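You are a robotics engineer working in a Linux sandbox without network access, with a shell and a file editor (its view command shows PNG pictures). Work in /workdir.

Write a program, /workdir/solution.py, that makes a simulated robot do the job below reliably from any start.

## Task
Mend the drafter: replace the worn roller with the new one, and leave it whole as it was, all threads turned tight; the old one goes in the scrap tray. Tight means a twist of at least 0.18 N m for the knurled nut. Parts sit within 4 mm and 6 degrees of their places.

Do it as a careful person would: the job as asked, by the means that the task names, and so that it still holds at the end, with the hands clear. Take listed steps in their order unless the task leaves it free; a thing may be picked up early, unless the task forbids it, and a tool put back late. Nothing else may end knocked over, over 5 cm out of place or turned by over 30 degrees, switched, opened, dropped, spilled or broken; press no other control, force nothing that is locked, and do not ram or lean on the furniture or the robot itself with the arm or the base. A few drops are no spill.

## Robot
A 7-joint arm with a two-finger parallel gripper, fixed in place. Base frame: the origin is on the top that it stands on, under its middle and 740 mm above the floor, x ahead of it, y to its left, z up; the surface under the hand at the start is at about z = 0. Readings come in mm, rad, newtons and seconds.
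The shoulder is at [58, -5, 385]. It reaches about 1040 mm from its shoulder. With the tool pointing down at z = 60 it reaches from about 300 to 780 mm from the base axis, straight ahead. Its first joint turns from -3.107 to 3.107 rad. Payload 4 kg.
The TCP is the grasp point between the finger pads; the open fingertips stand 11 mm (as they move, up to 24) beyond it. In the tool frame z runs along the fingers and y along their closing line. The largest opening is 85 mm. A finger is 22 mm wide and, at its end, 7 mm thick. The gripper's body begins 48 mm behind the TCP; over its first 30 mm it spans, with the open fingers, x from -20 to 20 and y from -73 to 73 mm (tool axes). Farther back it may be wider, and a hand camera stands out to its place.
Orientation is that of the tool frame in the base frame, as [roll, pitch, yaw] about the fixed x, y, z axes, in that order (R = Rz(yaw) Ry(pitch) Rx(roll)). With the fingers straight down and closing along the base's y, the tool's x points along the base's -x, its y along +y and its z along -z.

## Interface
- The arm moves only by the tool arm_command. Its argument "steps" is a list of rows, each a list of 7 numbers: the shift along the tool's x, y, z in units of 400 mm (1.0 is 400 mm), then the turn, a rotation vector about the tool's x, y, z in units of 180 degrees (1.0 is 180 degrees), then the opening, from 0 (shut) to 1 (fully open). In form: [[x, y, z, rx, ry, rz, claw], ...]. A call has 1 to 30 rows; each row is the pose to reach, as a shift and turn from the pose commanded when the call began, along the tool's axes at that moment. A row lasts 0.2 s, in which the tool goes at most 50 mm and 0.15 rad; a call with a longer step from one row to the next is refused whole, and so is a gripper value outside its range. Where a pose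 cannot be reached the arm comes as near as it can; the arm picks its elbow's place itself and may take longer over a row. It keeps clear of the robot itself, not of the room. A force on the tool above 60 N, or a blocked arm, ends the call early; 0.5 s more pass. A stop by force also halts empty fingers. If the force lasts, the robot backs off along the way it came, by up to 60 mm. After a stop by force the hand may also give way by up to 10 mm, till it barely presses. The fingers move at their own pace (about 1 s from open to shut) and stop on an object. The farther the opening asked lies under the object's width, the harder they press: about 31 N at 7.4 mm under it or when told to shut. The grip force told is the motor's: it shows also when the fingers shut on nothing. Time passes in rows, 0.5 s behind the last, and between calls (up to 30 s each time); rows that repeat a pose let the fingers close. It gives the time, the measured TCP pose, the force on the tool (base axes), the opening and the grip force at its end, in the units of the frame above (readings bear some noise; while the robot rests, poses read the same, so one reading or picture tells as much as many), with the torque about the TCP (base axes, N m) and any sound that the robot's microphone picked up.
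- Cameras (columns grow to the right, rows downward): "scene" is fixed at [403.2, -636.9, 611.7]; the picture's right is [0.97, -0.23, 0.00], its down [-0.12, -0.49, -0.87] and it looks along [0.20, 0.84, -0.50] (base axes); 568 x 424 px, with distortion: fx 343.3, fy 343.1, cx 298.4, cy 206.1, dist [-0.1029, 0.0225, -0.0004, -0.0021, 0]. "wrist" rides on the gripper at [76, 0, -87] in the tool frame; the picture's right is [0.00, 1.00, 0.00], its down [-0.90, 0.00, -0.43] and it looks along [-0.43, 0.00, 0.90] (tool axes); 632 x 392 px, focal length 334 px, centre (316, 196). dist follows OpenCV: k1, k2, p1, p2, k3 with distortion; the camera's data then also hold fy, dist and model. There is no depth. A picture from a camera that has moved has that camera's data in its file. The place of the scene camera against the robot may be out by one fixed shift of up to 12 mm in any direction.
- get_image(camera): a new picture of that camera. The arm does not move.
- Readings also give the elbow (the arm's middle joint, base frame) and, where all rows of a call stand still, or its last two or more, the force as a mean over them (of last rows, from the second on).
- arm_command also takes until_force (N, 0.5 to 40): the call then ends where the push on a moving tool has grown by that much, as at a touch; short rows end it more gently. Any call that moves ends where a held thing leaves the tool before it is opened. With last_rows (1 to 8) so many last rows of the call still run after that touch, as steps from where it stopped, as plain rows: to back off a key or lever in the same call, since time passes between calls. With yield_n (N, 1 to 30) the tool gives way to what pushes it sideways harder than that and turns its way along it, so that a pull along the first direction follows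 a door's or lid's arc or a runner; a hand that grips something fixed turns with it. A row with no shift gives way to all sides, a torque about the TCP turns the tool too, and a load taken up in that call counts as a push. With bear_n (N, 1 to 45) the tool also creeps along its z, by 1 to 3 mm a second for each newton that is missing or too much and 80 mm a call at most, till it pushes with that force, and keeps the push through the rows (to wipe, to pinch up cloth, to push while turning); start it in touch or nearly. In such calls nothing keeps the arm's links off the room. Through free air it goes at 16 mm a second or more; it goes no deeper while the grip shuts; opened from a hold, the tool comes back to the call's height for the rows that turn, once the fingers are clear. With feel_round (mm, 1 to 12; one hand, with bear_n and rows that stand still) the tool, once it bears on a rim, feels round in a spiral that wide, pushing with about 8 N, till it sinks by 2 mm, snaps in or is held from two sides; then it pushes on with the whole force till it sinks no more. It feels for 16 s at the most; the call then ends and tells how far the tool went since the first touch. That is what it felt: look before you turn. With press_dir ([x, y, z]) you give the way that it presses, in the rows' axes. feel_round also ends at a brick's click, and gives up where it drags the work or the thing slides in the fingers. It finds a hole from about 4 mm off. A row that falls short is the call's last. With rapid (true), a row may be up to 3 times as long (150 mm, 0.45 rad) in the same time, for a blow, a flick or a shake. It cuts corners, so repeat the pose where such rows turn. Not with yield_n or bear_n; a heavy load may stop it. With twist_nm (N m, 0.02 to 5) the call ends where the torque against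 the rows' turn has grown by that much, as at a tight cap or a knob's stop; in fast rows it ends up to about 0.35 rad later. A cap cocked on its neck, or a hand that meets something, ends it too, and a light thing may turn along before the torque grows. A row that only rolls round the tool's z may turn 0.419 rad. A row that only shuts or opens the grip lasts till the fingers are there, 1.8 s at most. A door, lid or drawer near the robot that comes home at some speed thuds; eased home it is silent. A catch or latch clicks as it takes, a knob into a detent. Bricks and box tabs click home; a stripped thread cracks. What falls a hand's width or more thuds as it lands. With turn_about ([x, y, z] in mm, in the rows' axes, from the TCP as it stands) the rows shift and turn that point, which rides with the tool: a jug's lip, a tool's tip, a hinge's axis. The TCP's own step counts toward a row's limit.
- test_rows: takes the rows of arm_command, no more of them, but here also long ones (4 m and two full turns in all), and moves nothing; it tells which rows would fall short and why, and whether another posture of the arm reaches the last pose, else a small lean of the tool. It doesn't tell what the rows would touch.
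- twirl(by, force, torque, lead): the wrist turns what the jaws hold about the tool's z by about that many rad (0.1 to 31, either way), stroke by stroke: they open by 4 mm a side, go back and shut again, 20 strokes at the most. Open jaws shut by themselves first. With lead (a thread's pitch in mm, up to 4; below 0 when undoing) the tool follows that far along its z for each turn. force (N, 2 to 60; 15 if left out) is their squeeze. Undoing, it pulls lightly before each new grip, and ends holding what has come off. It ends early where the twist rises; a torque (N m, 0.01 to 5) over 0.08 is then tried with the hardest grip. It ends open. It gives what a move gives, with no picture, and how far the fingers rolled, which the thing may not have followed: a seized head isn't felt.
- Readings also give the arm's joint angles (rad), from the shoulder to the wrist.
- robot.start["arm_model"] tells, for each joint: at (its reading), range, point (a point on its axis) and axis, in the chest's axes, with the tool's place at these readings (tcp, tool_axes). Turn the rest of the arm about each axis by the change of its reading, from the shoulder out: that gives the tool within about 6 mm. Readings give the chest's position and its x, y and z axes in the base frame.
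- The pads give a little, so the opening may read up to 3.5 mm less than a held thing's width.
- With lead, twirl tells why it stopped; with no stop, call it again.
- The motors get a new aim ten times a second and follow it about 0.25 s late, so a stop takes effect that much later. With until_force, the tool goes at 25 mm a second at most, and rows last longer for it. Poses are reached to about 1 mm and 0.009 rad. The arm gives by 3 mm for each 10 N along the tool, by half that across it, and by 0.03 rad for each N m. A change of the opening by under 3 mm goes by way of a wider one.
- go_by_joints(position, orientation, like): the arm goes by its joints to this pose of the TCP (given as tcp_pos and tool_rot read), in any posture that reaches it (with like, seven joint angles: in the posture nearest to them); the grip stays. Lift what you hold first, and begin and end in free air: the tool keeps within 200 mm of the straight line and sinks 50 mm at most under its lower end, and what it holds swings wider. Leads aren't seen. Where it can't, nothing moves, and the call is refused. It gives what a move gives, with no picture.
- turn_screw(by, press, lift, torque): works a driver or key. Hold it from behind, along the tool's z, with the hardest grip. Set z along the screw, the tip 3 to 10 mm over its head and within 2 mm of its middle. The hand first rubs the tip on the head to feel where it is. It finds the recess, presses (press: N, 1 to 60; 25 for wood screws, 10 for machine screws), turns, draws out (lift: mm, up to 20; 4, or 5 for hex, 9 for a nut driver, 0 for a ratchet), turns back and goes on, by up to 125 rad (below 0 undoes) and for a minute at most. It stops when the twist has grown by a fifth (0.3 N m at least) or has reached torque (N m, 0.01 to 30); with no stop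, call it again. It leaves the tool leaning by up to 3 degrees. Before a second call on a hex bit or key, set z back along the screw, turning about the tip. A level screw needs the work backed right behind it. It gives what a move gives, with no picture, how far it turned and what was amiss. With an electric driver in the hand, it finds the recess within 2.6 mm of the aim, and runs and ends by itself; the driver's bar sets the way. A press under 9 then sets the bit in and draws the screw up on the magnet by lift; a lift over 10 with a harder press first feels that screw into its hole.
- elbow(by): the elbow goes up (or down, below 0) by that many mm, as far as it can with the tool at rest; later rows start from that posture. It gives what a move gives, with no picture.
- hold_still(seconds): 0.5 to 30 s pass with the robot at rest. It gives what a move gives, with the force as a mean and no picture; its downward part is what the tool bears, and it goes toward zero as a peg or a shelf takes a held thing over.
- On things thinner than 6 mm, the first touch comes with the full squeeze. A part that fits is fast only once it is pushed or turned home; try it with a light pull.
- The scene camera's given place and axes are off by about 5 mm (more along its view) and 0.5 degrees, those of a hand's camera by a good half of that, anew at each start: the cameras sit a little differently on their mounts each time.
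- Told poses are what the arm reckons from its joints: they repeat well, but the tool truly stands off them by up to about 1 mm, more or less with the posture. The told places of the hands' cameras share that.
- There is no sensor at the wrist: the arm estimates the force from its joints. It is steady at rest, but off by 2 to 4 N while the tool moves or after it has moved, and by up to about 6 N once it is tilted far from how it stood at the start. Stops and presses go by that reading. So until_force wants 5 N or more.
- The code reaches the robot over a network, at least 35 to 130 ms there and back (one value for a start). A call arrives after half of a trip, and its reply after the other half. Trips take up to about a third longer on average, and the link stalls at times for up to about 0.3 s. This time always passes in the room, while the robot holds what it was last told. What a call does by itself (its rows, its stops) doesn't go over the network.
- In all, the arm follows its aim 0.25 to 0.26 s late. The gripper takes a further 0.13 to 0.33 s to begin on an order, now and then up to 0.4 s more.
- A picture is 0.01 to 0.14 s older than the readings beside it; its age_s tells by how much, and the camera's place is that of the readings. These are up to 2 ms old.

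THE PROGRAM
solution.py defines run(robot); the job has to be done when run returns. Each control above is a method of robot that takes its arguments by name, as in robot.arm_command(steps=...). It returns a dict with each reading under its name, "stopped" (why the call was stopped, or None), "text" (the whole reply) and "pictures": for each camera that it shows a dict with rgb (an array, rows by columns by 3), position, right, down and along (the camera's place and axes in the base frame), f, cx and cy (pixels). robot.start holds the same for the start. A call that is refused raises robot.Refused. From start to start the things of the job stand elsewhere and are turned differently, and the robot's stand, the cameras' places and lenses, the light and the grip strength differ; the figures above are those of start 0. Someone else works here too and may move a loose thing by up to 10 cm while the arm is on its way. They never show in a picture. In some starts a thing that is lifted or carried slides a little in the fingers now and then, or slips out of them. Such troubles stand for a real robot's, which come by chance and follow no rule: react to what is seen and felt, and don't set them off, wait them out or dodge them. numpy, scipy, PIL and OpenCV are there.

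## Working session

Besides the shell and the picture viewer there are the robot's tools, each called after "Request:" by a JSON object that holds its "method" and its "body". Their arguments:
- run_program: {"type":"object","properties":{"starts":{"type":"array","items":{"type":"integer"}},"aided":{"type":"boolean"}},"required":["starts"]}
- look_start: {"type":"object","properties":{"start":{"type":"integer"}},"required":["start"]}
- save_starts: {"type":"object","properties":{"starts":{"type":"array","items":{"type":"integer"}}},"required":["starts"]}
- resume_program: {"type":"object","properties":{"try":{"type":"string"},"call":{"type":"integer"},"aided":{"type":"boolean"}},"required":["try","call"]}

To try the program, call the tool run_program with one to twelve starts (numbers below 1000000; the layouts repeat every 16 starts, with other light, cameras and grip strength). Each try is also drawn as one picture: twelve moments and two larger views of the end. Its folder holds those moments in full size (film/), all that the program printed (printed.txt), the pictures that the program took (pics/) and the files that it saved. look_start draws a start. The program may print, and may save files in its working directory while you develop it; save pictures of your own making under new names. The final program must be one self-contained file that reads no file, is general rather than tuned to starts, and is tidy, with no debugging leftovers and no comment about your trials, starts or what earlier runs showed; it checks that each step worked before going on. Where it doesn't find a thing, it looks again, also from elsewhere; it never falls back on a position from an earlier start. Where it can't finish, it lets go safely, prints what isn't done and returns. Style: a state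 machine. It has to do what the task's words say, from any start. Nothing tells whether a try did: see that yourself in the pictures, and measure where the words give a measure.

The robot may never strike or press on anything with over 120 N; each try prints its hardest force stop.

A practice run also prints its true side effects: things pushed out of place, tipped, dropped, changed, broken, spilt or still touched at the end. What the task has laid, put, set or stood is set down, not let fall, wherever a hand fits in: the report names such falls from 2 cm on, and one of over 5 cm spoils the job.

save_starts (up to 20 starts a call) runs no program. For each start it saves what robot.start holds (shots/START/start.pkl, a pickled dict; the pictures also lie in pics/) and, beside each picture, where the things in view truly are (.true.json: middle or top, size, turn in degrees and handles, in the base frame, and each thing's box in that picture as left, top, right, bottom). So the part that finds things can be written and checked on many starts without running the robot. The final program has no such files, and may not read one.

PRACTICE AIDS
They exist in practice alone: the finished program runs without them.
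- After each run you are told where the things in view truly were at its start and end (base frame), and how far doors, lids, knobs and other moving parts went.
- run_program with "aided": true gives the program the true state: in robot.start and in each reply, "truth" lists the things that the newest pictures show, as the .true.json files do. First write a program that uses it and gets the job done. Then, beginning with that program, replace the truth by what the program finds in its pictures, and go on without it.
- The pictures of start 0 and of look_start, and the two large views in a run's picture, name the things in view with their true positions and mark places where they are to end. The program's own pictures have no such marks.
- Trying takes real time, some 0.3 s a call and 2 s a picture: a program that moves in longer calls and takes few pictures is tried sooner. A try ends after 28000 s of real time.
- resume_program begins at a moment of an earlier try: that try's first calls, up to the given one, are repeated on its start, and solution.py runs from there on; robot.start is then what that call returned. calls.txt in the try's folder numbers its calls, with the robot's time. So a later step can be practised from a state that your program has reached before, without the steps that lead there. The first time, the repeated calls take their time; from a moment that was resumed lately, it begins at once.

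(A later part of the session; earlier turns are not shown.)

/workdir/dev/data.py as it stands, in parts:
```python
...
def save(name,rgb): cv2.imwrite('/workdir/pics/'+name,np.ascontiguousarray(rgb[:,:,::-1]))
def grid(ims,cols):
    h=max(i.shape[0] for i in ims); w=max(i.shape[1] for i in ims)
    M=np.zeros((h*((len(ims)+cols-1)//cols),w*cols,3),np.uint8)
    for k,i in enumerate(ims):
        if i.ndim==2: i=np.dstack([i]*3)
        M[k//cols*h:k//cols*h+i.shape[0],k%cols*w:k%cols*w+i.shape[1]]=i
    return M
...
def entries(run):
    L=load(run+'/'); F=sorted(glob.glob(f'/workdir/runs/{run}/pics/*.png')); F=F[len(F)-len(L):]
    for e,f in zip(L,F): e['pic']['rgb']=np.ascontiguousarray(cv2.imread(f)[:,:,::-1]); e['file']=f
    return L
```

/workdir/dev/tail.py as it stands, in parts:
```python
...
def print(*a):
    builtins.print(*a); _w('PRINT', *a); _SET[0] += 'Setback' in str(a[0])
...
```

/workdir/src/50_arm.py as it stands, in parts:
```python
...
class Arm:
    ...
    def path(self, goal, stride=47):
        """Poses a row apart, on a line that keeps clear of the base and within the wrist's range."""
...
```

```bash
cd /workdir && cat src/70_job.py; cat dev/tail.py dev/build.py dev/lib.py dev/data.py dev/ed.py
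```

```text
# ---------------------------------------------------------------- handling parts

JAW_PLAY = 14.0
TIGHT = 0.27
STROKE = 2.85
STROKE_LEAD = PITCH * STROKE / (2 * np.pi)
PULL = 4.0

# Offsets (x, y, yaw) with which a part is offered to its seat on one try after another.
OFFERS = [(0, 0, 0), (0, 0, 0), (1.5, 0, 0), (-1.5, 0, 0), (0, 1.5, 0), (0, -1.5, 0),
          (0, 0, 0.015), (0, 0, -0.015), (3, 0, 0), (-3, 0, 0)]


class Hand:
    """Takes parts up and sets them down."""

    def __init__(self, arm, bench):
        self.arm, self.bench = arm, bench

    def choose_grasp(self, part):
        """The twin of the part to grip and the tool's pose in that twin's frame."""
        bench, kind = self.bench, part.kind
        pitches = (0.0,) if part.place is Place.SEATED else (0.0, 0.15, -0.15, 0.3, -0.3)
        options = [(twin, pose(turn=(0, pitch, 0)) @ hold_of(kind)) for twin in kind.twins for pitch in pitches]

        def cost(option):
            grasp = option[0] @ option[1]
            later = bench.effort(bench.stand @ part.seat @ grasp) if kind is BAR else 0.0
            return bench.effort(part.T @ grasp) + later + 6 * tilt_of(option[1])
        return bench.easiest(options, cost)

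    def sight(self, part, views):
        """Updates the part's pose from these views; False if they don't show it."""
        if part.place is Place.SEATED:
            self.bench.check_stand(views[-1])
            if part.kind is NUT:
                self.bench.check_nut(part, views[-1])
            return True
        T = self.bench.spot_part(part, views, part.T, 150)
        if T is not None:
            part.T = T if part.kind is not NUT else pose(T[:3, 3] - part.T[:3, 3]) @ part.T
        return T is not None

    def hover(self, part):
        """Brings the open fingers just over the part, following it if it has been moved."""
        for _ in range(5):
            if part.T is None:
                self.bench.find_part(part)
            twin, hold = self.choose_grasp(part)
            self.arm.opening = part.kind.width + JAW_PLAY
            self.bench.travel(backed(part.T @ twin @ hold, 40))
            views = []
            for _ in range(2):
                views.append(self.bench.look())
                planned = part.T
                if not self.sight(part, views):
                    self.bench.find_part(part)
                    break
                if flat_gap(part.T, planned) > 15 or part.T[:3, 0] @ planned[:3, 0] < 0.98:
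                    break
                self.arm.move(backed(part.T @ twin @ hold, 44 - 8 * len(views)))
            else:
                return twin, hold
        raise Setback(f"the {part.name} keeps moving")

    def reach_for(self, part):
        """Puts the open fingers round the part and tells how they stand to it."""
        twin, hold = self.hover(part)
        grasp = part.T @ twin @ hold
        self.arm.move(backed(grasp, 22))
        if self.arm.feel(grasp) and self.arm.feel(grasp):
            if self.arm.tool[2, 3] - grasp[2, 3] > 4:
                raise Setback(f"something is in the way of the fingers at the {part.name}")
            self.arm.move(backed(self.arm.tool, 1))
        return twin, hold

    def take(self, part):
        if self.bench.held is part:
            return
        twin, hold = self.reach_for(part)
        if part.kind is BAR:  # it is to go back the same way round
            part.T, part.seat = part.T @ twin, part.seat @ twin
        self.close_on(part, pose((inv(self.arm.tool) @ part.T)[:3, 3] * (1, 0, 1) - inv(hold)[:3, 3]) @ inv(hold))

    def close_on(self, part, grip):
        """Grips the part and lifts it clear."""
        self.arm.set_jaws(0)
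        if abs(self.arm.width - part.kind.width) > 3.5:
            raise Setback(f"the fingers missed the {part.name}")
        self.bench.held, self.bench.grip, part.place = part, grip, Place.LOOSE
        if self.arm.feel(raised(self.arm.tool, part.kind.entry + 3), 16):
            raise Setback(f"the {part.name} is caught")
        self.arm.rise_to(CARRY_HEIGHT)

    def tool_for(self, target):
        return target @ inv(self.bench.grip)

    def easiest_target(self, targets):
        return self.bench.easiest(targets, lambda target: self.bench.effort(self.tool_for(target)))

    def lower(self, target):
        """Lowers the held part till it touches; tells how far over the target, or None for no touch."""
        gap = np.inf
        for _ in range(4):
            if not self.arm.feel(raised(self.tool_for(target), -10)):
                return None
            before, gap = gap, (self.arm.tool @ self.bench.grip)[2, 3] - target[2, 3]
            if gap < 1 or before - gap < 0.7:
                break
        return gap

    def offer(self, part, seat, attempt):
        """Lines the held part up over its seat and lowers it; tells how far over the seat it stops."""
        bench, entry = self.bench, part.kind.entry
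        x, y, yaw = OFFERS[attempt % len(OFFERS)]
        seat = seat @ level((x, y, 0), yaw)
        bench.travel(self.tool_for(bench.stand @ seat))
        for height in (entry + 16, entry + 8):
            view = bench.look()
            bench.check_grip(view)
            bench.check_stand(view)
            self.arm.move(raised(self.tool_for(bench.stand @ seat), height))
        self.arm.move(raised(self.tool_for(bench.stand @ seat), entry + 4))
        gap = self.lower(bench.stand @ seat)
        if gap is None:
            raise Setback(f"the {part.name} met nothing at its seat")
        return gap

    def stroke_middle(self, nut):
        """The roll about which the hand has most room to turn a nut."""
        place = apply(self.bench.stand @ nut.seat, NUT.hold)
        sweep = np.linspace(-STROKE / 2, STROKE / 2, 9)
        return self.bench.easiest(np.arange(-1.2, 1.3, 0.2), lambda middle: sum(
            self.bench.effort(tool_pose(place, middle + turn)) for turn in sweep))

    def regrip(self, nut, roll):
        """Opens the fingers round a nut on its stud, goes back to this roll and grips it again."""
        arm = self.arm
        if arm.opening == 0:
            arm.set_jaws(NUT.width + JAW_PLAY)
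        back = roll - arm.roll
        for part in np.full(2, back / 2) if abs(back) > 3 else [back]:
            if arm.spin(part):
                raise Setback("the open fingers ran into something")
        arm.move(tool_pose(apply(nut.T, NUT.hold), roll))
        arm.set_jaws(0)
        if abs(arm.width - NUT.width) > 3.5:
            raise Setback(f"the fingers missed the {nut.name}")

    def comes_off(self, angle):
        """Turns the gripped nut under a light pull and tells whether it came up with the hand."""
        height = self.arm.tool[2, 3]
        self.arm.spin(angle, PULL)
        return self.arm.tool[2, 3] - height > 0.55 * PULL

    def release(self, place):
        part, self.bench.held = self.bench.held, None
        part.T, part.place = self.arm.tool @ self.bench.grip, place
        self.bench.set_stand(self.bench.stand)
        self.arm.set_jaws(part.kind.width + JAW_PLAY)
        self.arm.move(backed(self.arm.tool, 30))
        self.arm.rise_to(CARRY_HEIGHT)

    def recover(self):
        """After a setback: notes a lost part, lets go of a caught one and gets the hand clear."""
        arm, part = self.arm, self.bench.held
        arm.set_jaws(arm.opening)
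        if part and abs(arm.width - part.kind.width) < 3.5:
            if arm.tool[2, 3] > CARRY_HEIGHT - 10 or not arm.feel(raised(arm.tool, 25), 16):
                arm.rise_to(CARRY_HEIGHT)
                return
        if part:
            last = arm.tool @ self.bench.grip
            self.bench.held, part.T = None, level((*last[:2, 3], part.kind.size[2]), yaw_of(last))
        arm.set_jaws(min(max(arm.width, 14) + JAW_PLAY, FULL_OPENING) if arm.opening == 0 else arm.opening)
        arm.rise_to(CARRY_HEIGHT)


# ---------------------------------------------------------------- the job

class State(Enum):
    SURVEY = "survey the bench"
    UNSCREW = "unscrew"
    PARK = "set aside"
    SCRAP = "scrap"
    SEAT = "fit"
    START = "start the thread of"
    TIGHTEN = "tighten"
    INSPECT = "inspect the drafter"
    DONE = "done"


class Job:
    """The state machine. The next state follows from where the parts are, so any step can be redone."""

    MAX_TRIES = 10

    def __init__(self, robot):
        self.arm = Arm(robot)
        self.bench = Bench(robot, self.arm)
        self.hand = Hand(self.arm, self.bench)
        self.worn = self.new = self.bar = None
        self.nuts = []
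        self.inspected = False
        self.tries = Counter()

    def next_step(self):
        if self.new is None:
            return State.SURVEY, None
        if self.worn.place is Place.SEATED:
            for part in self.nuts + [self.bar]:
                if part.place is Place.SEATED and part.kind is NUT:
                    return State.UNSCREW, part
                if part.place is not Place.PARKED:
                    return State.PARK, part
        if self.worn.place is not Place.SCRAPPED:
            return State.SCRAP, self.worn
        for part in (self.new, self.bar):
            if part.place is not Place.SEATED:
                return State.SEAT, part
        for nut in self.nuts:
            if nut.place is not Place.SEATED:
                return State.START, nut
        for nut in self.nuts:
            if not nut.tight:
                return State.TIGHTEN, nut
        return State.DONE if self.inspected else State.INSPECT, None

    def run(self):
        while True:
            step = state, part = self.next_step()
            task = f"{state.value} the {part.name}" if part else state.value
            if state is State.DONE:
                print("Done: the new roller is in, both nuts are tight and the worn roller is in the tray.")
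                return
            if self.tries[step] >= self.MAX_TRIES:
                self.give_up(task)
                return
            try:
                getattr(self, state.name.lower())(part)
            except Setback as setback:
                print(f"Setback ({task}): {setback}")
                self.attempt(self.hand.recover)
            self.tries[step] += 1

    @staticmethod
    def attempt(action, *arguments):
        try:
            action(*arguments)
        except Setback as setback:
            print(f"Setback: {setback}")

    def give_up(self, task):
        for _ in range(3):
            if self.bench.held:
                self.attempt(self.park, self.bench.held)
                self.attempt(self.hand.recover)
        self.attempt(self.arm.rise_to, SAFE_HEIGHT)
        print(f"Not done: could not {task}, nor do the steps after it.")

    # -- states

    def survey(self, _):
        bench = self.bench
        views = bench.survey()
        self.worn = next(part for part in bench.parts if part.kind is WORN_ROLLER)
        self.bar, *self.nuts = bench.parts[-3:]
        new = Part("new roller", NEW_ROLLER, self.worn.seat, Place.PARKED)
        bench.parts.append(new)
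        bench.tray = bench.spot_tray(views, bench.stand)
        new.T = bench.spot_part(new, views, bench.stand)
        if bench.tray is None:
            bench.find_tray()
        if new.T is None:
            bench.find_part(new)
        for part in [self.bar] + self.nuts:
            part.spot = bench.parking(part)
        self.new = new

    def unscrew(self, nut):
        arm, bench, hand = self.arm, self.bench, self.hand
        hand.reach_for(nut)
        first = hand.stroke_middle(nut) - STROKE / 2
        for _ in range(16):
            hand.regrip(nut, first)
            grip = pose((0, 0, arm.tool[2, 3] - (bench.stand @ nut.seat)[2, 3] - THREAD)) @ DOWN
            if nut.lift < THREAD / 2:
                arm.spin(STROKE)
            elif hand.comes_off(STROKE):
                hand.close_on(nut, grip)
                return
            bench.set_lift(nut, nut.lift + STROKE_LEAD)
        raise Setback("the nut did not come off")

    def park(self, part):
        bench, hand = self.bench, self.hand
        hand.take(part)
        if part.spot is None:
            part.spot = bench.parking(part)
        target = hand.easiest_target([part.spot @ twin for twin in part.kind.twins])
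        bench.travel(hand.tool_for(target))
        bench.check_grip(bench.look())
        self.arm.move(raised(hand.tool_for(target), 22))
        gap = hand.lower(target)
        if gap is None or gap > 6:
            bench.spurned.append(apply(part.spot, part.kind.model[0].points))
            part.spot = None
            raise Setback("the bench is not clear there")
        hand.release(Place.PARKED)

    def scrap(self, worn):
        bench, hand = self.bench, self.hand
        hand.take(worn)
        for _ in range(4):
            floor = raised(bench.tray, TRAY_FLOOR + worn.kind.size[2])
            target = hand.easiest_target([floor @ pose((0, y, 0)) @ twin for y in (0, -16, 16) for twin in worn.kind.twins])
            bench.travel(hand.tool_for(target))
            planned, tray = bench.tray, bench.spot_tray([bench.past_load(bench.look())], bench.tray, 150)
            if tray is None:
                bench.find_tray()
                continue
            bench.tray = tray
            if flat_gap(tray, planned) < 8 and bench.tray[:3, 0] @ planned[:3, 0] > 0.99:
                break
        else:
            raise Setback("the tray keeps moving")
        self.arm.move(raised(hand.tool_for(target), 42))
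        gap = hand.lower(target)
        if gap is None or gap > 9:
            raise Setback("the roller did not get down to the tray's floor")
        hand.release(Place.SCRAPPED)

    def seat(self, part):
        bench, hand = self.bench, self.hand
        hand.take(part)
        twins = [np.eye(4)] if part.kind is BAR else part.kind.twins
        seat = inv(bench.stand) @ hand.easiest_target([bench.stand @ part.seat @ twin for twin in twins])
        gap = hand.offer(part, seat, self.tries[State.SEAT, part])
        if gap > 3.5:
            raise Setback(f"it stopped {gap:.0f} mm over its seat")
        hand.release(Place.SEATED)

    def start(self, nut):
        """Sets the nut on its stud and gives it half a turn, so that it holds by itself."""
        arm, bench, hand = self.arm, self.bench, self.hand
        hand.take(nut)
        stud = bench.stand @ nut.seat
        yaw = azimuth(stud[:3, 3]) - np.pi + hand.stroke_middle(nut) + STROKE / 2
        miss = hand.offer(nut, nut.seat @ level((0, 0, 0), yaw - yaw_of(stud)), self.tries[State.START, nut]) - THREAD
        if abs(miss) > 3:
            bench.grip = pose((0, 0, miss)) @ bench.grip
            raise Setback(f"the nut sits {miss:.0f} mm off its height in the fingers")
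        arm.spin(-STROKE, -2.0, 0.14, turn_about=bench.grip[:3, 3].tolist())
        arm.rows([backed(np.eye(4), 1.5)])
        if hand.comes_off(0.0):
            raise Setback("the thread did not take")
        arm.rows([backed(np.eye(4), -PULL)])
        nut.lift = THREAD - STROKE_LEAD
        hand.release(Place.SEATED)

    def tighten(self, nut):
        arm, bench, hand = self.arm, self.bench, self.hand
        hand.reach_for(nut)
        first = hand.stroke_middle(nut) + STROKE / 2
        for _ in range(16):
            hand.regrip(nut, first)
            slack = self.twist()
            if arm.spin(-STROKE, -1.0, 0.41 if nut.lift > 2 * STROKE_LEAD else 0.11, twist_nm=0.3):
                twist = self.twist(0.04) - slack
                if twist > TIGHT:
                    break
            bench.set_lift(nut, nut.lift - STROKE_LEAD * (first - arm.roll) / STROKE)
        else:
            raise Setback("the nut does not get tight")
        arm.set_jaws(NUT.width + JAW_PLAY)
        arm.move(backed(arm.tool, 30))
        bench.check_nut(nut, bench.look())
        arm.rise_to(CARRY_HEIGHT)
        if nut.lift > 1.5:
            raise Setback(f"the nut is stuck {nut.lift:.0f} mm over its seat")
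        print(f"The {nut.name} bore a twist of {twist:.2f} N m.")
        nut.tight = True

    def twist(self, step=0.0):
        """The mean twist at the wrist while it goes on clockwise in small steps."""
        twists = []
        for _ in range(6 if step else 1):
            self.arm.spin(-step)
            twists.append(self.arm.reading["moment"][2])
        return np.mean(twists)

    def inspect(self, _):
        bench = self.bench
        self.arm.opening = FULL_OPENING
        views = list(bench.look_around(bench.stand[:3, 3]))
        fit = Fit(views, bench.seated(), bench.stand, STANDING)
        if fit.quality < 0.45:
            raise Setback("the drafter does not look whole")
        self.inspected = True


def run(robot):
    Job(robot).run()


# ======================= development logging =======================
import pickle, traceback, builtins, time as _time
_LOG = []; _SET = [0]; _TMAX = 1300; _SMAX = 7
def _w(*a):
    with open('dbg.txt', 'a') as f: builtins.print(*a, file=f)
def print(*a):
    builtins.print(*a); _w('PRINT', *a); _SET[0] += 'Setback' in str(a[0])
def _P(T):
    if T is None: return 'None'
    r = Rotation.from_matrix(T[:3, :3]).as_euler('xyz', degrees=True)
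    return '(%.1f %.1f %.1f | %.1f %.1f %.1f)' % (*T[:3, 3], *r)
class _Proxy:
    def __init__(s, r): s._r = r; s.start = r.start; s.Refused = r.Refused; s.last = r.start; s.n = 0; s.job = None
    def __getattr__(s, name):
        def f(**k):
            o = getattr(s._r, name)(**k); s.n += 1
            if name == 'get_image':
                pic = o['pictures'][k['camera']]; b = s.job.bench
                _LOG.append(dict(n=s.n, cam=k['camera'], pic={a: v for a, v in pic.items() if a != 'rgb'}, truth=o.get('truth'),
                    state={a: v for a, v in s.last.items() if a not in ('pictures', 'truth')}, grey=b.grey, mount=b.mount, stand=b.stand, grip=b.grip, held=b.held and b.held.name,
                    parts=[(p.name, p.place.name, p.T, p.seat) for p in b.parts]))
                t = ''
                if o.get('truth') and b.held:
                    L = [x for x in o['truth'] if 'centre' in x and x['name'] != 'drafter stand']
                    x = min(L, key=lambda x: np.linalg.norm(np.array(x['centre']) - (s.job.arm.tool @ b.grip)[:3, 3])) if L else None
                    if x: t = 'true in hand %s %s tilt %s' % (x['name'], apply(inv(s.job.arm.tool), x['centre']).round(1), x.get('tilt'))
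                _w(s.n, 'pic', k['camera'], t)
            else:
                s.last = o
                if o['t'] - s.start['t'] > _TMAX or _SET[0] > _SMAX: raise KeyboardInterrupt
                T = pose(o['tcp_pos']); T[:3, :3] = Rotation.from_euler('xyz', o['tool_rot']).as_matrix()
                _w(s.n, name[:5], 't%.0f' % o['t'], 'n%d' % len(k.get('steps', [])), 'uf' * ('until_force' in k), o['tcp_pos'], 'roll %.2f tilt %.3f' % (roll_of(T), tilt_of(T)), 'F', o['wrist_force'], 'M', o['moment'][2], 'w', o['grip_width'], o['grip_force'],
                   o.get('fingers rolled', ''), (o['stopped'] or '')[:110], [l for l in o['text'].split('\n') if 'sound' in l.lower() or 'heard' in l.lower()] or '')
            return o
        return f
def _wrap(cls, name, after):
    old = getattr(cls, name)
    def new(self, *a, **k):
        r = old(self, *a, **k); after(self, r, *a); return r
    setattr(cls, name, new)
_Fit = Fit
class Fit(_Fit):
    def __init__(s, views, model, guess, *a):
        super().__init__(views, model, guess, *a)
        _w('    fit', len(views), 'v', sorted({x.colour for x in model if x.colour}), 'q%.2f' % s.quality, _P(s.T), 'd', _P(inv(guess) @ s.T), _P(s.mount) if len(a) > 2 else '')
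_wrap(Bench, 'matches', lambda s, r, *a: _w('    matches', ['%.2f@%.0f,%.0f' % (c, *T[:2, 3]) for c, T in r]))
_wrap(Bench, 'check_grip', lambda s, r, *a: _w('    grip', _P(s.grip @ DOWN)))
_wrap(Bench, 'parking', lambda s, r, p: _w('    parking', p.name, _P(r)))
_wrap(Bench, 'check_nut', lambda s, r, n, v: _w('    nut height %.1f' % n.lift))
_wrap(Hand, 'lower', lambda s, r, t: _w('    lower gap', r, 'off', _P(inv(t) @ s.arm.tool @ s.bench.grip)))
def _step(s, r):
    _w('=====', r[0].name, r[1] and r[1].name, 'call', s.arm.robot.n)
    with open('log.pkl', 'wb') as f: pickle.dump(_LOG, f)
    with open('state_%03d.pkl' % s.arm.robot.n, 'wb') as f: pickle.dump(_freeze(s), f)
def _freeze(j):
    b = j.bench
    room = b.room and dict(bare=b.room.bare, xy=b.room.plan.xy, tall=[({k: x for k, x in v.__dict__.items() if k in ('camera', 'focal', 'centre', 'dist', 'clear', 'size')}, t) for v, t in b.room.tall.items()])
    return dict(b={k: getattr(b, k) for k in ('grey', 'mount', 'stand', 'tray', 'spurned', 'grip')}, room=room, opening=j.arm.opening, held=b.held and b.held.name,
                parts=[(p.name, p.seat, p.place.name, p.T, p.spot, p.tight, p.lift) for p in b.parts])
def _thaw(j, d):
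    b = j.bench; b.__dict__.update(d['b']); j.arm.opening = d['opening']
    for name, seat, place, T, spot, tight, lift in d['parts']:
        kind = NUT if 'nut' in name else BAR if 'arm' in name else WORN_ROLLER if 'worn' in name else NEW_ROLLER
        p = Part(name, kind, seat, Place[place]); p.T, p.spot, p.tight, p.lift = T, spot, tight, lift; b.parts.append(p)
        if name == d['held']: b.held = p
    by = {p.name: p for p in b.parts}
    j.worn, j.new, j.bar, j.nuts = by['worn roller'], by['new roller'], by['weighting arm'], [by['near nut'], by['far nut']]
    b.room = Room.__new__(Room); b.room.bare = d['room']['bare']; b.room.plan = Plan((0, 0), 10); b.room.plan.xy = d['room']['xy']; b.room.tall = {}
    for vd, t in d['room']['tall']:
        v = View.__new__(View); v.__dict__.update(vd); b.room.tall[v] = t
_wrap(Job, 'next_step', _step)
def run(robot):
    p = _Proxy(robot); p.job = Job(p)
    if _RESUME:
        import base64, zlib
        _thaw(p.job, pickle.loads(zlib.decompress(base64.b64decode(_RESUME)))); p.n = _N0
    try: p.job.run()
    except KeyboardInterrupt:
        print('DEV ABORT')
    except Exception:
        _w(traceback.format_exc()); builtins.print(traceback.format_exc()[-600:])
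    with open('log.pkl', 'wb') as f: pickle.dump(_LOG, f)
import sys,glob,base64,zlib
s=''.join(open(f).read() for f in sorted(glob.glob('/workdir/src/*.py')))
if 'clean' not in sys.argv:
    s+=open('/workdir/dev/tail.py').read()
    st=[a for a in sys.argv if a.endswith('.pkl')]
    s+='_RESUME = %r\n_N0 = %d\n'%((base64.b64encode(zlib.compress(open(st[0],'rb').read())).decode(),int(st[0][-7:-4])) if st else (None,0))
    for a in sys.argv[1:]:
        if a.endswith('.py'): s+=open(a).read()
open('/workdir/solution.py','w').write(s); compile(s,'solution.py','exec'); print(len(s.split('\n')),'lines')
import sys,glob,time; sys.path.insert(0,'/workdir/dev')
from data import *
for _f in sorted(glob.glob('/workdir/src/*.py')): exec(compile(open(_f).read(),_f,'exec'))
np.set_printoptions(precision=2,suppress=True,linewidth=170)
def tool(st):
    T=pose(st['tcp_pos']); T[:3,:3]=Rotation.from_euler('xyz',st['tool_rot']).as_matrix(); return T
def fingers_(w):
    tip=24.2-13.2*(w/85)**2.7; out=[]
    for s in (-1,1):
        out+=[box((-11,11),(s*w/2,s*(w/2+8)),(tip-38,tip)), np.vstack([box((-18,18),(s*(w/2),s*(w/2+18)),(tip-32,tip-45)),box((-20,20),(s*10,s*73),(-48,-60))])]
    return out
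def mk(e,grey=None,mount=None):
    v=View(e['pic'],grey); T=tool(e['state'])
    if mount is not None: v.camera=v.camera@mount
    if e['pic'].get('dist') is None: v=v.without([apply(T,f) for f in fingers(e['state']['grip_width'])])
    return v
def draw(v,T,m,z=1,im=None):
    if im is None: im=cv2.resize(np.clip(v.rgb,0,255).astype(np.uint8),None,fx=z,fy=z,interpolation=cv2.INTER_CUBIC)
    for col,pts,n in outline(v,T,m):
        uv=v.project(apply(T,pts)); off,g=find_rim(v,col,uv,n,2)
        for q,o,gg in zip(uv,off,g): cv2.circle(im,tuple(np.round((q+.5)*z-.5).astype(int)),1 if z>1 else 0,(255,255,255) if gg and abs(o)<1 else (255,0,255),-1)
    return im
def ypi(a): return (a+90)%180-90
import pickle,glob,numpy as np,cv2
def load(run): return pickle.load(open((glob.glob(f'/workdir/runs/{run}log.pkl')+glob.glob(f'/workdir/runs/{run}*/log.pkl'))[0],'rb'))
def save(name,rgb): cv2.imwrite('/workdir/pics/'+name,np.ascontiguousarray(rgb[:,:,::-1]))
def grid(ims,cols):
    h=max(i.shape[0] for i in ims); w=max(i.shape[1] for i in ims)
    M=np.zeros((h*((len(ims)+cols-1)//cols),w*cols,3),np.uint8)
    for k,i in enumerate(ims):
        if i.ndim==2: i=np.dstack([i]*3)
        M[k//cols*h:k//cols*h+i.shape[0],k%cols*w:k%cols*w+i.shape[1]]=i
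    return M
import json
def shot(i):
    s=pickle.load(open(f'/workdir/shots/{i}/start.pkl','rb')); T={}
    for c in ['scene','wrist']:
        for t in json.load(open(f'/workdir/shots/{i}/pics/000_{c}.true.json'))['things']:
            T[(t['name'],tuple(t.get('centre',t.get('top'))))]=t
    return s,list(T.values())
def thing(T,name,loose=False):
    for t in T:
        if t['name']==name and (not loose or t['centre'][2]<50): return t
def entries(run):
    L=load(run+'/'); F=sorted(glob.glob(f'/workdir/runs/{run}/pics/*.png')); F=F[len(F)-len(L):]
    for e,f in zip(L,F): e['pic']['rgb']=np.ascontiguousarray(cv2.imread(f)[:,:,::-1]); e['file']=f
    return L
def sub(f,*pairs):
    f='/workdir/src/'+f if not f.startswith('/') else f
    s=open(f).read()
    for a,b in zip(pairs[::2],pairs[1::2]):
        assert s.count(a)>=1,(f,a)
        s=s.replace(a,b)
    open(f,'w').write(s)
def between(f,a,b,new):
    f='/workdir/src/'+f; s=open(f).read(); i=s.index(a); j=s.index(b,i) if b else len(s); open(f,'w').write(s[:i]+new+s[j:])
```

```bash
cd /workdir && ls runs | tail -30; for s in 10 12 8; do echo "== $s"; grep -n "PRINT" runs/017_start$s/dbg.txt | cut -c1-200; done; cat dev/x_drop.py
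```

```text
013_start23
013_start25
013_start27
013_start28
013_start31
013_start5
013_start8
014_start0
014_start13
014_start28
014_start5
015_start0
016_start0
016_start1
016_start13
016_start2
016_start28
016_start5
017_start1
017_start10
017_start11
017_start12
017_start13
017_start2
017_start3
017_start4
017_start6
017_start7
017_start8
017_start9
== 10
435:PRINT Setback something is in the way of the fingers at the new roller
== 12
489:PRINT Setback something is in the way of the fingers at the new roller
== 8
469:PRINT Setback the part slipped out of the fingers

def run(robot):
    p=_Proxy(robot); job=p.job=Job(p); arm,bench,hand=job.arm,job.bench,job.hand
    global _SMAX; _SMAX=99
    rng=np.random.default_rng(int(abs(sum(robot.start['tcp_pos']))*10)+int(robot.start['pictures']['wrist']['rgb'].sum()%1000))
    def nutyaw(nut):
        o=robot.get_image(camera='wrist'); L=[x for x in o['truth'] if 'nut' in x['name']]
        return min(L,key=lambda x:np.linalg.norm(np.array(x['centre'])-arm.tool[:3,3]))['yaw']
    def steps(nut,n,tag):
        for k in range(n):
            arm.spin(-0.045)
            _w('  CURVE',tag,'%.3f'%arm.roll,arm.reading['moment'][2],arm.width)
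    def curve(nut):
        hand.reach_for(nut); first=hand.stroke_middle(nut)+STROKE/2
        hand.regrip(nut,first-1.0); arm.spin(1.0); hand.regrip(nut,first); steps(nut,50,'on')
        arm.spin(-0.5); _w('TEXT',repr(arm.reading['text']),list(arm.reading))
        hand.regrip(nut,first-STROKE)
        for k in range(14):
            arm.spin(0.045); _w('  CURVE off','%.3f'%arm.roll,arm.reading['moment'][2],arm.width)
        arm.set_jaws(44); arm.rise_to(160)
    def study(part):
        arm.opening=FULL_OPENING
        _w('STUDY',part.name,p.n)
        near=arm.tool[:3,3]
        for v in bench.look_around(near): pass
        tr=[x for e in _LOG[-3:] for x in e['truth'] if 'centre' in x]
        key={'nut':'knurled nut','arm':'weighting arm','worn':'worn roller','new':'roller'}
        name=[v for k,v in key.items() if k in part.name][0]
        known=[q.T[:3,3] for q in bench.parts if q is not part and q.kind is part.kind]
        L=[x for x in tr if x['name']==name and all(np.linalg.norm(np.array(x['centre'])-k)>9 for k in known)]
        if not L: _w('NOT SEEN'); return
        x=L[0]; c=np.array(x['centre']); builtins.print(part.name,apply(inv(bench.stand),c).round(),x['tilt']); _w('LANDED',part.name,apply(inv(bench.stand),c).round(),x)
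        part.T=level(c,np.radians(x['yaw']+(90 if 'roller' in name else 0)))
        for roll in sorted((1.57,0,-1.57),reverse=bool(arm.roll>0)):
            g=brought_in(tool_pose(np.r_[c[:2],max(150,c[2]+90)],roll))
            if bench.hits(g)==0 and c[2]>-20: bench.travel(g,g[2,3]); bench.look()
    def drop(part,goal):
        goal=brought_in(raised(goal,160-goal[2,3]))
        poses=arm.path(goal); k=int(rng.integers(0,max(1,len(poses))))
        if len(poses)>28: poses=poses[:28]
        if rng.random()<0.3: poses=[raised(arm.tool,-rng.uniform(0,15))]*3; k=1
        o=inv(arm.tool); w=(part.kind.width+20)/85
        rows=[np.r_[(o@T)[:3,3]/400,turn_of(o@T)/np.pi,w*(j>=k-2)].tolist() for j,T in enumerate(poses+poses[-1:])]
        arm.opening=w*85; arm.call('arm_command',steps=rows); _w('DROP',part.name,k,len(poses),repr(arm.reading['text'][-400:]),list(arm.reading))
        arm.set_jaws(arm.opening); _w('AFTER',repr(arm.reading['text'][-300:]))
        bench.held=None; part.place=Place.LOOSE
        study(part)
    def go(f,*a):
        try: f(*a); return True
        except Setback as e: print('Setback',e); job.attempt(hand.recover)
    try:
        job.survey(None)
        go(curve,job.nuts[0])
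        for nut in job.nuts:
            if go(job.unscrew,nut): go(drop,nut,hand.tool_for(hand.easiest_target([nut.spot@t for t in NUT.twins])))
        if go(hand.take,job.bar): go(drop,job.bar,hand.tool_for(hand.easiest_target([job.bar.spot@t for t in BAR.twins])))
        clear=np.linalg.norm(job.bar.T[:2,3]-bench.stand[:2,3])>110
        if not clear and np.linalg.norm(job.bar.T[:3,3]-(bench.stand@BAR_SEAT)[:3,3])<3:
            job.bar.place=Place.SEATED; bench.set_stand(bench.stand); clear=go(job.park,job.bar)
        if clear and go(hand.take,job.worn):
            go(drop,job.worn,hand.tool_for(hand.easiest_target([bench.tray@t for t in WORN_ROLLER.twins])))
        if go(hand.take,job.new):
            goal=hand.tool_for(hand.easiest_target([bench.stand@job.new.seat@t for t in NEW_ROLLER.twins]))
            if rng.random()<0.6: bench.travel(pose((*rng.normal(0,40,2),0))@goal)
            go(drop,job.new,goal)
    except Exception:
        _w(traceback.format_exc()); builtins.print(traceback.format_exc()[-300:])
    with open('log.pkl','wb') as f: pickle.dump(_LOG,f)
```

```bash
cd /workdir && sed -n 415,437p runs/017_start10/dbg.txt | cut -c1-230; echo; sed -n 470,491p runs/017_start12/dbg.txt | cut -c1-230; echo; sed -n 448,472p runs/017_start8/dbg.txt | cut -c1-230
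```

```text
298 arm_c t505 n13  [124.2, -272.4, 160.5] roll -0.23 tilt 0.018 F [-0.9, -0.8, 1.4] M -0.02 w 27.6 0.1   
299 pic wrist 
    matches ['0.86@124,-267', '0.48@127,-345', '0.46@127,-189', '0.43@88,-300', '0.42@163,-315']
    fit 1 v ['teal'] q0.82 (124.1 -272.4 22.0 | 0.0 -0.5 -89.3) d (4.9 -0.2 5.1 | 0.0 -0.5 -4.8) 
    fit 1 v ['teal'] q0.86 (124.7 -348.3 20.8 | -0.2 3.6 -89.6) d (2.7 -2.3 3.9 | -0.2 3.6 -5.1) 
    fit 1 v ['teal'] q0.43 (123.3 -197.8 21.9 | -0.1 -3.0 -89.4) d (8.6 -2.8 5.0 | -0.1 -3.0 5.1) 
    fit 1 v ['teal'] q0.14 (85.1 -303.6 16.3 | -0.1 -2.1 -2.1) d (-2.1 -3.5 -0.6 | -0.1 -2.1 7.4) 
    fit 1 v ['teal'] q0.18 (164.6 -312.9 17.1 | 0.0 0.3 -2.6) d (1.4 2.8 0.2 | 0.0 0.3 6.9) 
300 arm_c t507 n3  [123.5, -272.0, 72.2] roll -0.21 tilt 0.003 F [-0.9, -0.4, 2.1] M 0.03 w 27.6 0.0   
301 pic wrist 
    matches ['0.83@124,-266', '0.47@127,-344', '0.43@127,-185', '0.42@163,-314', '0.42@88,-302']
    fit 2 v ['teal'] q0.80 (124.5 -272.4 23.0 | 0.0 -0.4 -89.4) d (6.0 0.3 6.1 | 0.0 -0.4 -0.1) 
    fit 2 v ['teal'] q0.89 (125.1 -348.4 22.1 | -0.1 2.1 -89.7) d (3.8 -2.4 5.2 | -0.1 2.1 -5.4) 
    fit 2 v ['teal'] q0.44 (123.9 -196.5 22.2 | -0.0 -1.2 -89.9) d (11.3 -2.3 5.3 | -0.0 -1.2 4.4) 
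    fit 2 v ['teal'] q0.14 (164.8 -312.8 9.4 | 0.1 1.1 -2.6) d (1.5 1.9 -7.5 | 0.1 1.1 6.7) 
    fit 2 v ['teal'] q0.14 (84.8 -311.2 16.7 | -0.2 -2.5 -0.4) d (-1.8 -9.2 -0.2 | -0.2 -2.5 8.9) 
302 arm_c t508 n2  [124.8, -272.4, 65.8] roll -0.23 tilt 0.004 F [-0.8, 0.5, 2.2] M 0.08 w 27.6 0.0   
303 arm_c t509 n2  [124.3, -271.5, 60.6] roll -0.22 tilt 0.011 F [-1.1, 0.2, 0.9] M -0.01 w 27.6 0.0   
304 arm_c t511 n11 uf [124.9, -272.4, 51.1] roll -0.22 tilt 0.010 F [0.4, 1.3, 2.1] M 0.04 w 27.6 0.2  stopped in row 6: the force on the tool changed by as much as was asked; the commanded pose now lies on the ro 
305 arm_c t512 n7 uf [125.0, -272.3, 51.1] roll -0.22 tilt 0.012 F [0.0, 0.1, 1.8] M 0.03 w 27.6 0.0  stopped in row 3: the force on the tool changed by as much as was asked; the commanded pose now lies on the ro 
PRINT Setback something is in the way of the fingers at the new roller
306 arm_c t513 n3  [125.0, -272.3, 51.1] roll -0.23 tilt 0.012 F [-0.8, 0.8, 0.1] M 0.03 w 27.6 0.1   
307 arm_c t514 n3  [125.0, -272.3, 51.1] roll -0.23 tilt 0.012 F [-0.3, 0.8, -0.1] M 0.03 w 27.6 0.1   

342 pic wrist 
    matches ['0.90@307,51', '0.48@382,63', '0.47@226,39', '0.42@352,18', '0.42@340,93']
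    fit 1 v ['teal'] q0.81 (308.8 50.3 21.5 | -0.0 -1.7 9.4) d (1.3 -0.9 4.6 | -0.0 -1.7 0.1) 
    fit 1 v ['teal'] q0.79 (384.4 62.4 20.3 | -0.0 4.5 8.8) d (2.0 -0.9 3.4 | -0.0 4.5 -0.5) 
    fit 1 v ['teal'] q0.42 (234.9 38.4 20.6 | -0.1 -2.6 9.3) d (8.5 -1.2 3.7 | -0.1 -2.6 5.0) 
    fit 1 v ['teal'] q0.20 (353.8 17.2 16.8 | 0.0 -0.5 -81.4) d (1.0 1.3 -0.1 | 0.0 -0.5 -0.7) 
    fit 1 v ['teal'] q0.24 (342.7 96.6 16.5 | 0.0 -2.4 -82.5) d (-3.2 2.9 -0.4 | 0.0 -2.4 -1.8) 
343 arm_c t569 n3  [306.9, 55.5, 72.3] roll -0.06 tilt 0.124 F [0.3, -0.8, 1.7] M 0.0 w 28.1 0.1   
344 pic wrist 
    matches ['0.87@306,50', '0.48@381,59', '0.45@225,38', '0.43@348,95', '0.43@342,17']
    fit 2 v ['teal'] q0.78 (309.8 50.7 22.2 | -0.0 0.0 9.2) d (4.0 -0.3 5.3 | -0.0 0.0 -0.3) 
    fit 2 v ['teal'] q0.76 (385.1 62.6 21.7 | 0.0 1.2 8.7) d (4.5 3.0 4.8 | 0.0 1.2 4.3) 
    fit 2 v ['teal'] q0.45 (234.9 38.5 21.1 | -0.1 -2.4 9.5) d (10.1 -0.6 4.2 | -0.1 -2.4 5.1) 
    fit 2 v ['teal'] q0.09 (351.6 95.6 21.3 | -0.0 0.3 81.7) d (0.7 -3.8 4.4 | -0.0 0.3 -2.7) 
    fit 2 v ['teal'] q0.11 (346.6 18.3 15.3 | 0.1 1.2 90.1) d (1.5 -4.7 -1.6 | 0.1 1.2 5.6) 
345 arm_c t570 n2  [309.3, 55.9, 64.6] roll -0.06 tilt 0.122 F [0.6, -0.2, 0.6] M 0.05 w 28.1 0.1   
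346 arm_c t572 n2  [308.4, 54.9, 59.1] roll -0.06 tilt 0.121 F [1.0, -0.1, 1.7] M -0.08 w 28.1 0.1   
347 arm_c t573 n10 uf [308.5, 55.2, 58.6] roll -0.06 tilt 0.121 F [0.6, 0.2, 2.0] M -0.07 w 28.1 0.1  stopped in row 3: the force on the tool changed by as much as was asked; the commanded pose now lies on the ro 
348 arm_c t574 n10 uf [308.3, 55.4, 58.6] roll -0.06 tilt 0.121 F [0.5, 0.0, 3.2] M -0.07 w 28.1 0.1  stopped in row 3: the force on the tool changed by as much as was asked; the commanded pose now lies on the ro 
PRINT Setback something is in the way of the fingers at the new roller
349 arm_c t575 n3  [308.3, 55.4, 58.7] roll -0.06 tilt 0.121 F [0.7, 0.2, 3.0] M -0.06 w 28.1 0.3   
350 arm_c t576 n3  [308.3, 55.4, 58.7] roll -0.06 tilt 0.121 F [0.7, 0.4, 3.0] M -0.07 w 28.1 0.2   

325 arm_c t536 n14  [112.1, 438.9, 159.4] roll -0.59 tilt 0.079 F [1.4, -0.8, -0.9] M 0.22 w 27.7 0.1   
326 pic wrist 
    matches ['0.88@106,431', '0.48@58,368', '0.44@157,491', '0.43@118,401', '0.43@40,395']
    fit 1 v ['teal'] q0.90 (109.0 433.3 17.3 | 0.0 4.7 50.0) d (3.2 -0.8 0.4 | 0.0 4.7 0.3) 
    fit 1 v ['teal'] q0.46 (60.6 375.6 20.1 | 0.1 -2.2 50.0) d (7.2 2.3 3.2 | 0.1 -2.2 -4.7) 
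    fit 1 v ['teal'] q0.90 (158.1 492.0 14.0 | 0.0 0.8 50.1) d (1.0 -0.2 -2.9 | 0.0 0.8 0.4) 
    fit 1 v ['teal'] q0.09 (123.3 398.6 16.4 | -0.0 -0.6 5.0) d (4.8 -3.2 -0.5 | -0.0 -0.6 0.3) 
    fit 1 v ['teal'] q0.12 (34.0 396.8 17.8 | 0.0 -1.1 3.8) d (-6.2 1.9 0.9 | 0.0 -1.1 -0.9) 
327 arm_c t538 n3  [111.5, 436.2, 67.9] roll -0.58 tilt 0.080 F [-0.3, -0.1, 1.3] M 0.17 w 27.7 0.0   
328 pic wrist 
    matches ['0.84@106,430', '0.46@55,367', '0.45@157,490', '0.41@115,400', '0.41@40,394']
    fit 2 v ['teal'] q0.88 (109.3 433.7 18.0 | 0.0 5.0 50.0) d (4.7 -0.4 1.1 | 0.0 5.0 0.0) 
    fit 2 v ['teal'] q0.46 (60.8 375.9 21.0 | 0.0 -2.3 49.9) d (10.3 1.1 4.1 | 0.0 -2.3 -0.1) 
    fit 2 v ['teal'] q0.94 (158.0 491.8 12.0 | 0.0 3.7 50.1) d (1.8 0.2 -4.9 | 0.0 3.7 0.1) 
    fit 2 v ['teal'] q0.11 (123.9 397.4 19.0 | 0.0 -0.8 2.5) d (8.6 -3.7 2.1 | 0.0 -0.8 -2.5) 
    fit 2 v ['teal'] q0.17 (47.8 394.6 17.7 | 0.0 -1.1 1.5) d (7.7 -0.5 0.8 | 0.0 -1.1 -3.5) 
329 arm_c t539 n2  [111.8, 436.5, 61.6] roll -0.58 tilt 0.084 F [0.3, 0.8, 0.6] M 0.14 w 27.7 0.1   
330 arm_c t540 n2  [111.8, 436.3, 54.4] roll -0.58 tilt 0.091 F [0.3, 0.6, 0.5] M 0.2 w 27.7 0.0   
331 arm_c t543 n10 uf [109.9, 434.8, 33.0] roll -0.58 tilt 0.091 F [-0.1, 0.1, 1.0] M 0.06 w 27.7 0.1   
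332 arm_c t545 n3  [110.0, 435.2, 33.3] roll -0.58 tilt 0.086 F [-0.2, 0.6, 0.9] M 0.09 w 13.7 37.5   
333 arm_c t548 n13 uf [109.9, 435.3, 61.9] roll -0.58 tilt 0.086 F [0.2, -0.1, -1.3] M 0.01 w 0.0 30.6  stopped in row 13: the held thing left the tool; the commanded pose is now the measured one 
PRINT Setback the part slipped out of the fingers
334 arm_c t550 n3  [109.9, 435.3, 61.9] roll -0.58 tilt 0.086 F [0.3, -0.3, -1.5] M 0.0 w 0.0 31.0   
335 arm_c t551 n3  [109.9, 435.3, 61.9] roll -0.58 tilt 0.086 F [0.2, -0.1, -1.3] M 0.05 w 28.1 0.1   
336 arm_c t553 n4  [109.6, 435.1, 160.5] roll -0.58 tilt 0.086 F [0.5, -0.6, -1.5] M 0.18 w 28.1 0.1   
```

```bash
cd /workdir && cat > /tmp/a.py <<'E'
import sys; sys.path.insert(0,'/workdir/dev')
from lib import *
ims=[]
for s in (10,12,8):
    L=entries(f'017_start{s}')
    for e in L[-3:]:
        print(s,e['n'],e['held'],[ (x['name'],x['centre'],x.get('yaw'),x.get('tilt')) for x in e['truth'] if x['name']=='roller' and x['centre'][2]<50])
    ims+= [e['pic']['rgb'] for e in L[-2:]]
save('a.png',grid(ims,2))
E
python3 /tmp/a.py
```

```text
10 297 None [('roller', [123.0, -271.0, 23.0], -179.0, 0)]
10 299 None [('roller', [123.0, -271.0, 23.0], -179.0, 0)]
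10 301 None [('roller', [123.0, -271.0, 23.0], -179.0, 0)]
12 339 None [('roller', [310.0, 49.0, 23.0], 99.0, 0)]
12 342 None [('roller', [310.0, 49.0, 23.0], 99.0, 0)]
12 344 None [('roller', [310.0, 49.0, 23.0], 99.0, 0)]
8 324 None [('roller', [108.0, 434.0, 18.0], 140.0, 5)]
8 326 None [('roller', [108.0, 434.0, 18.0], 140.0, 5)]
8 328 None [('roller', [108.0, 434.0, 18.0], 140.0, 5)]
```

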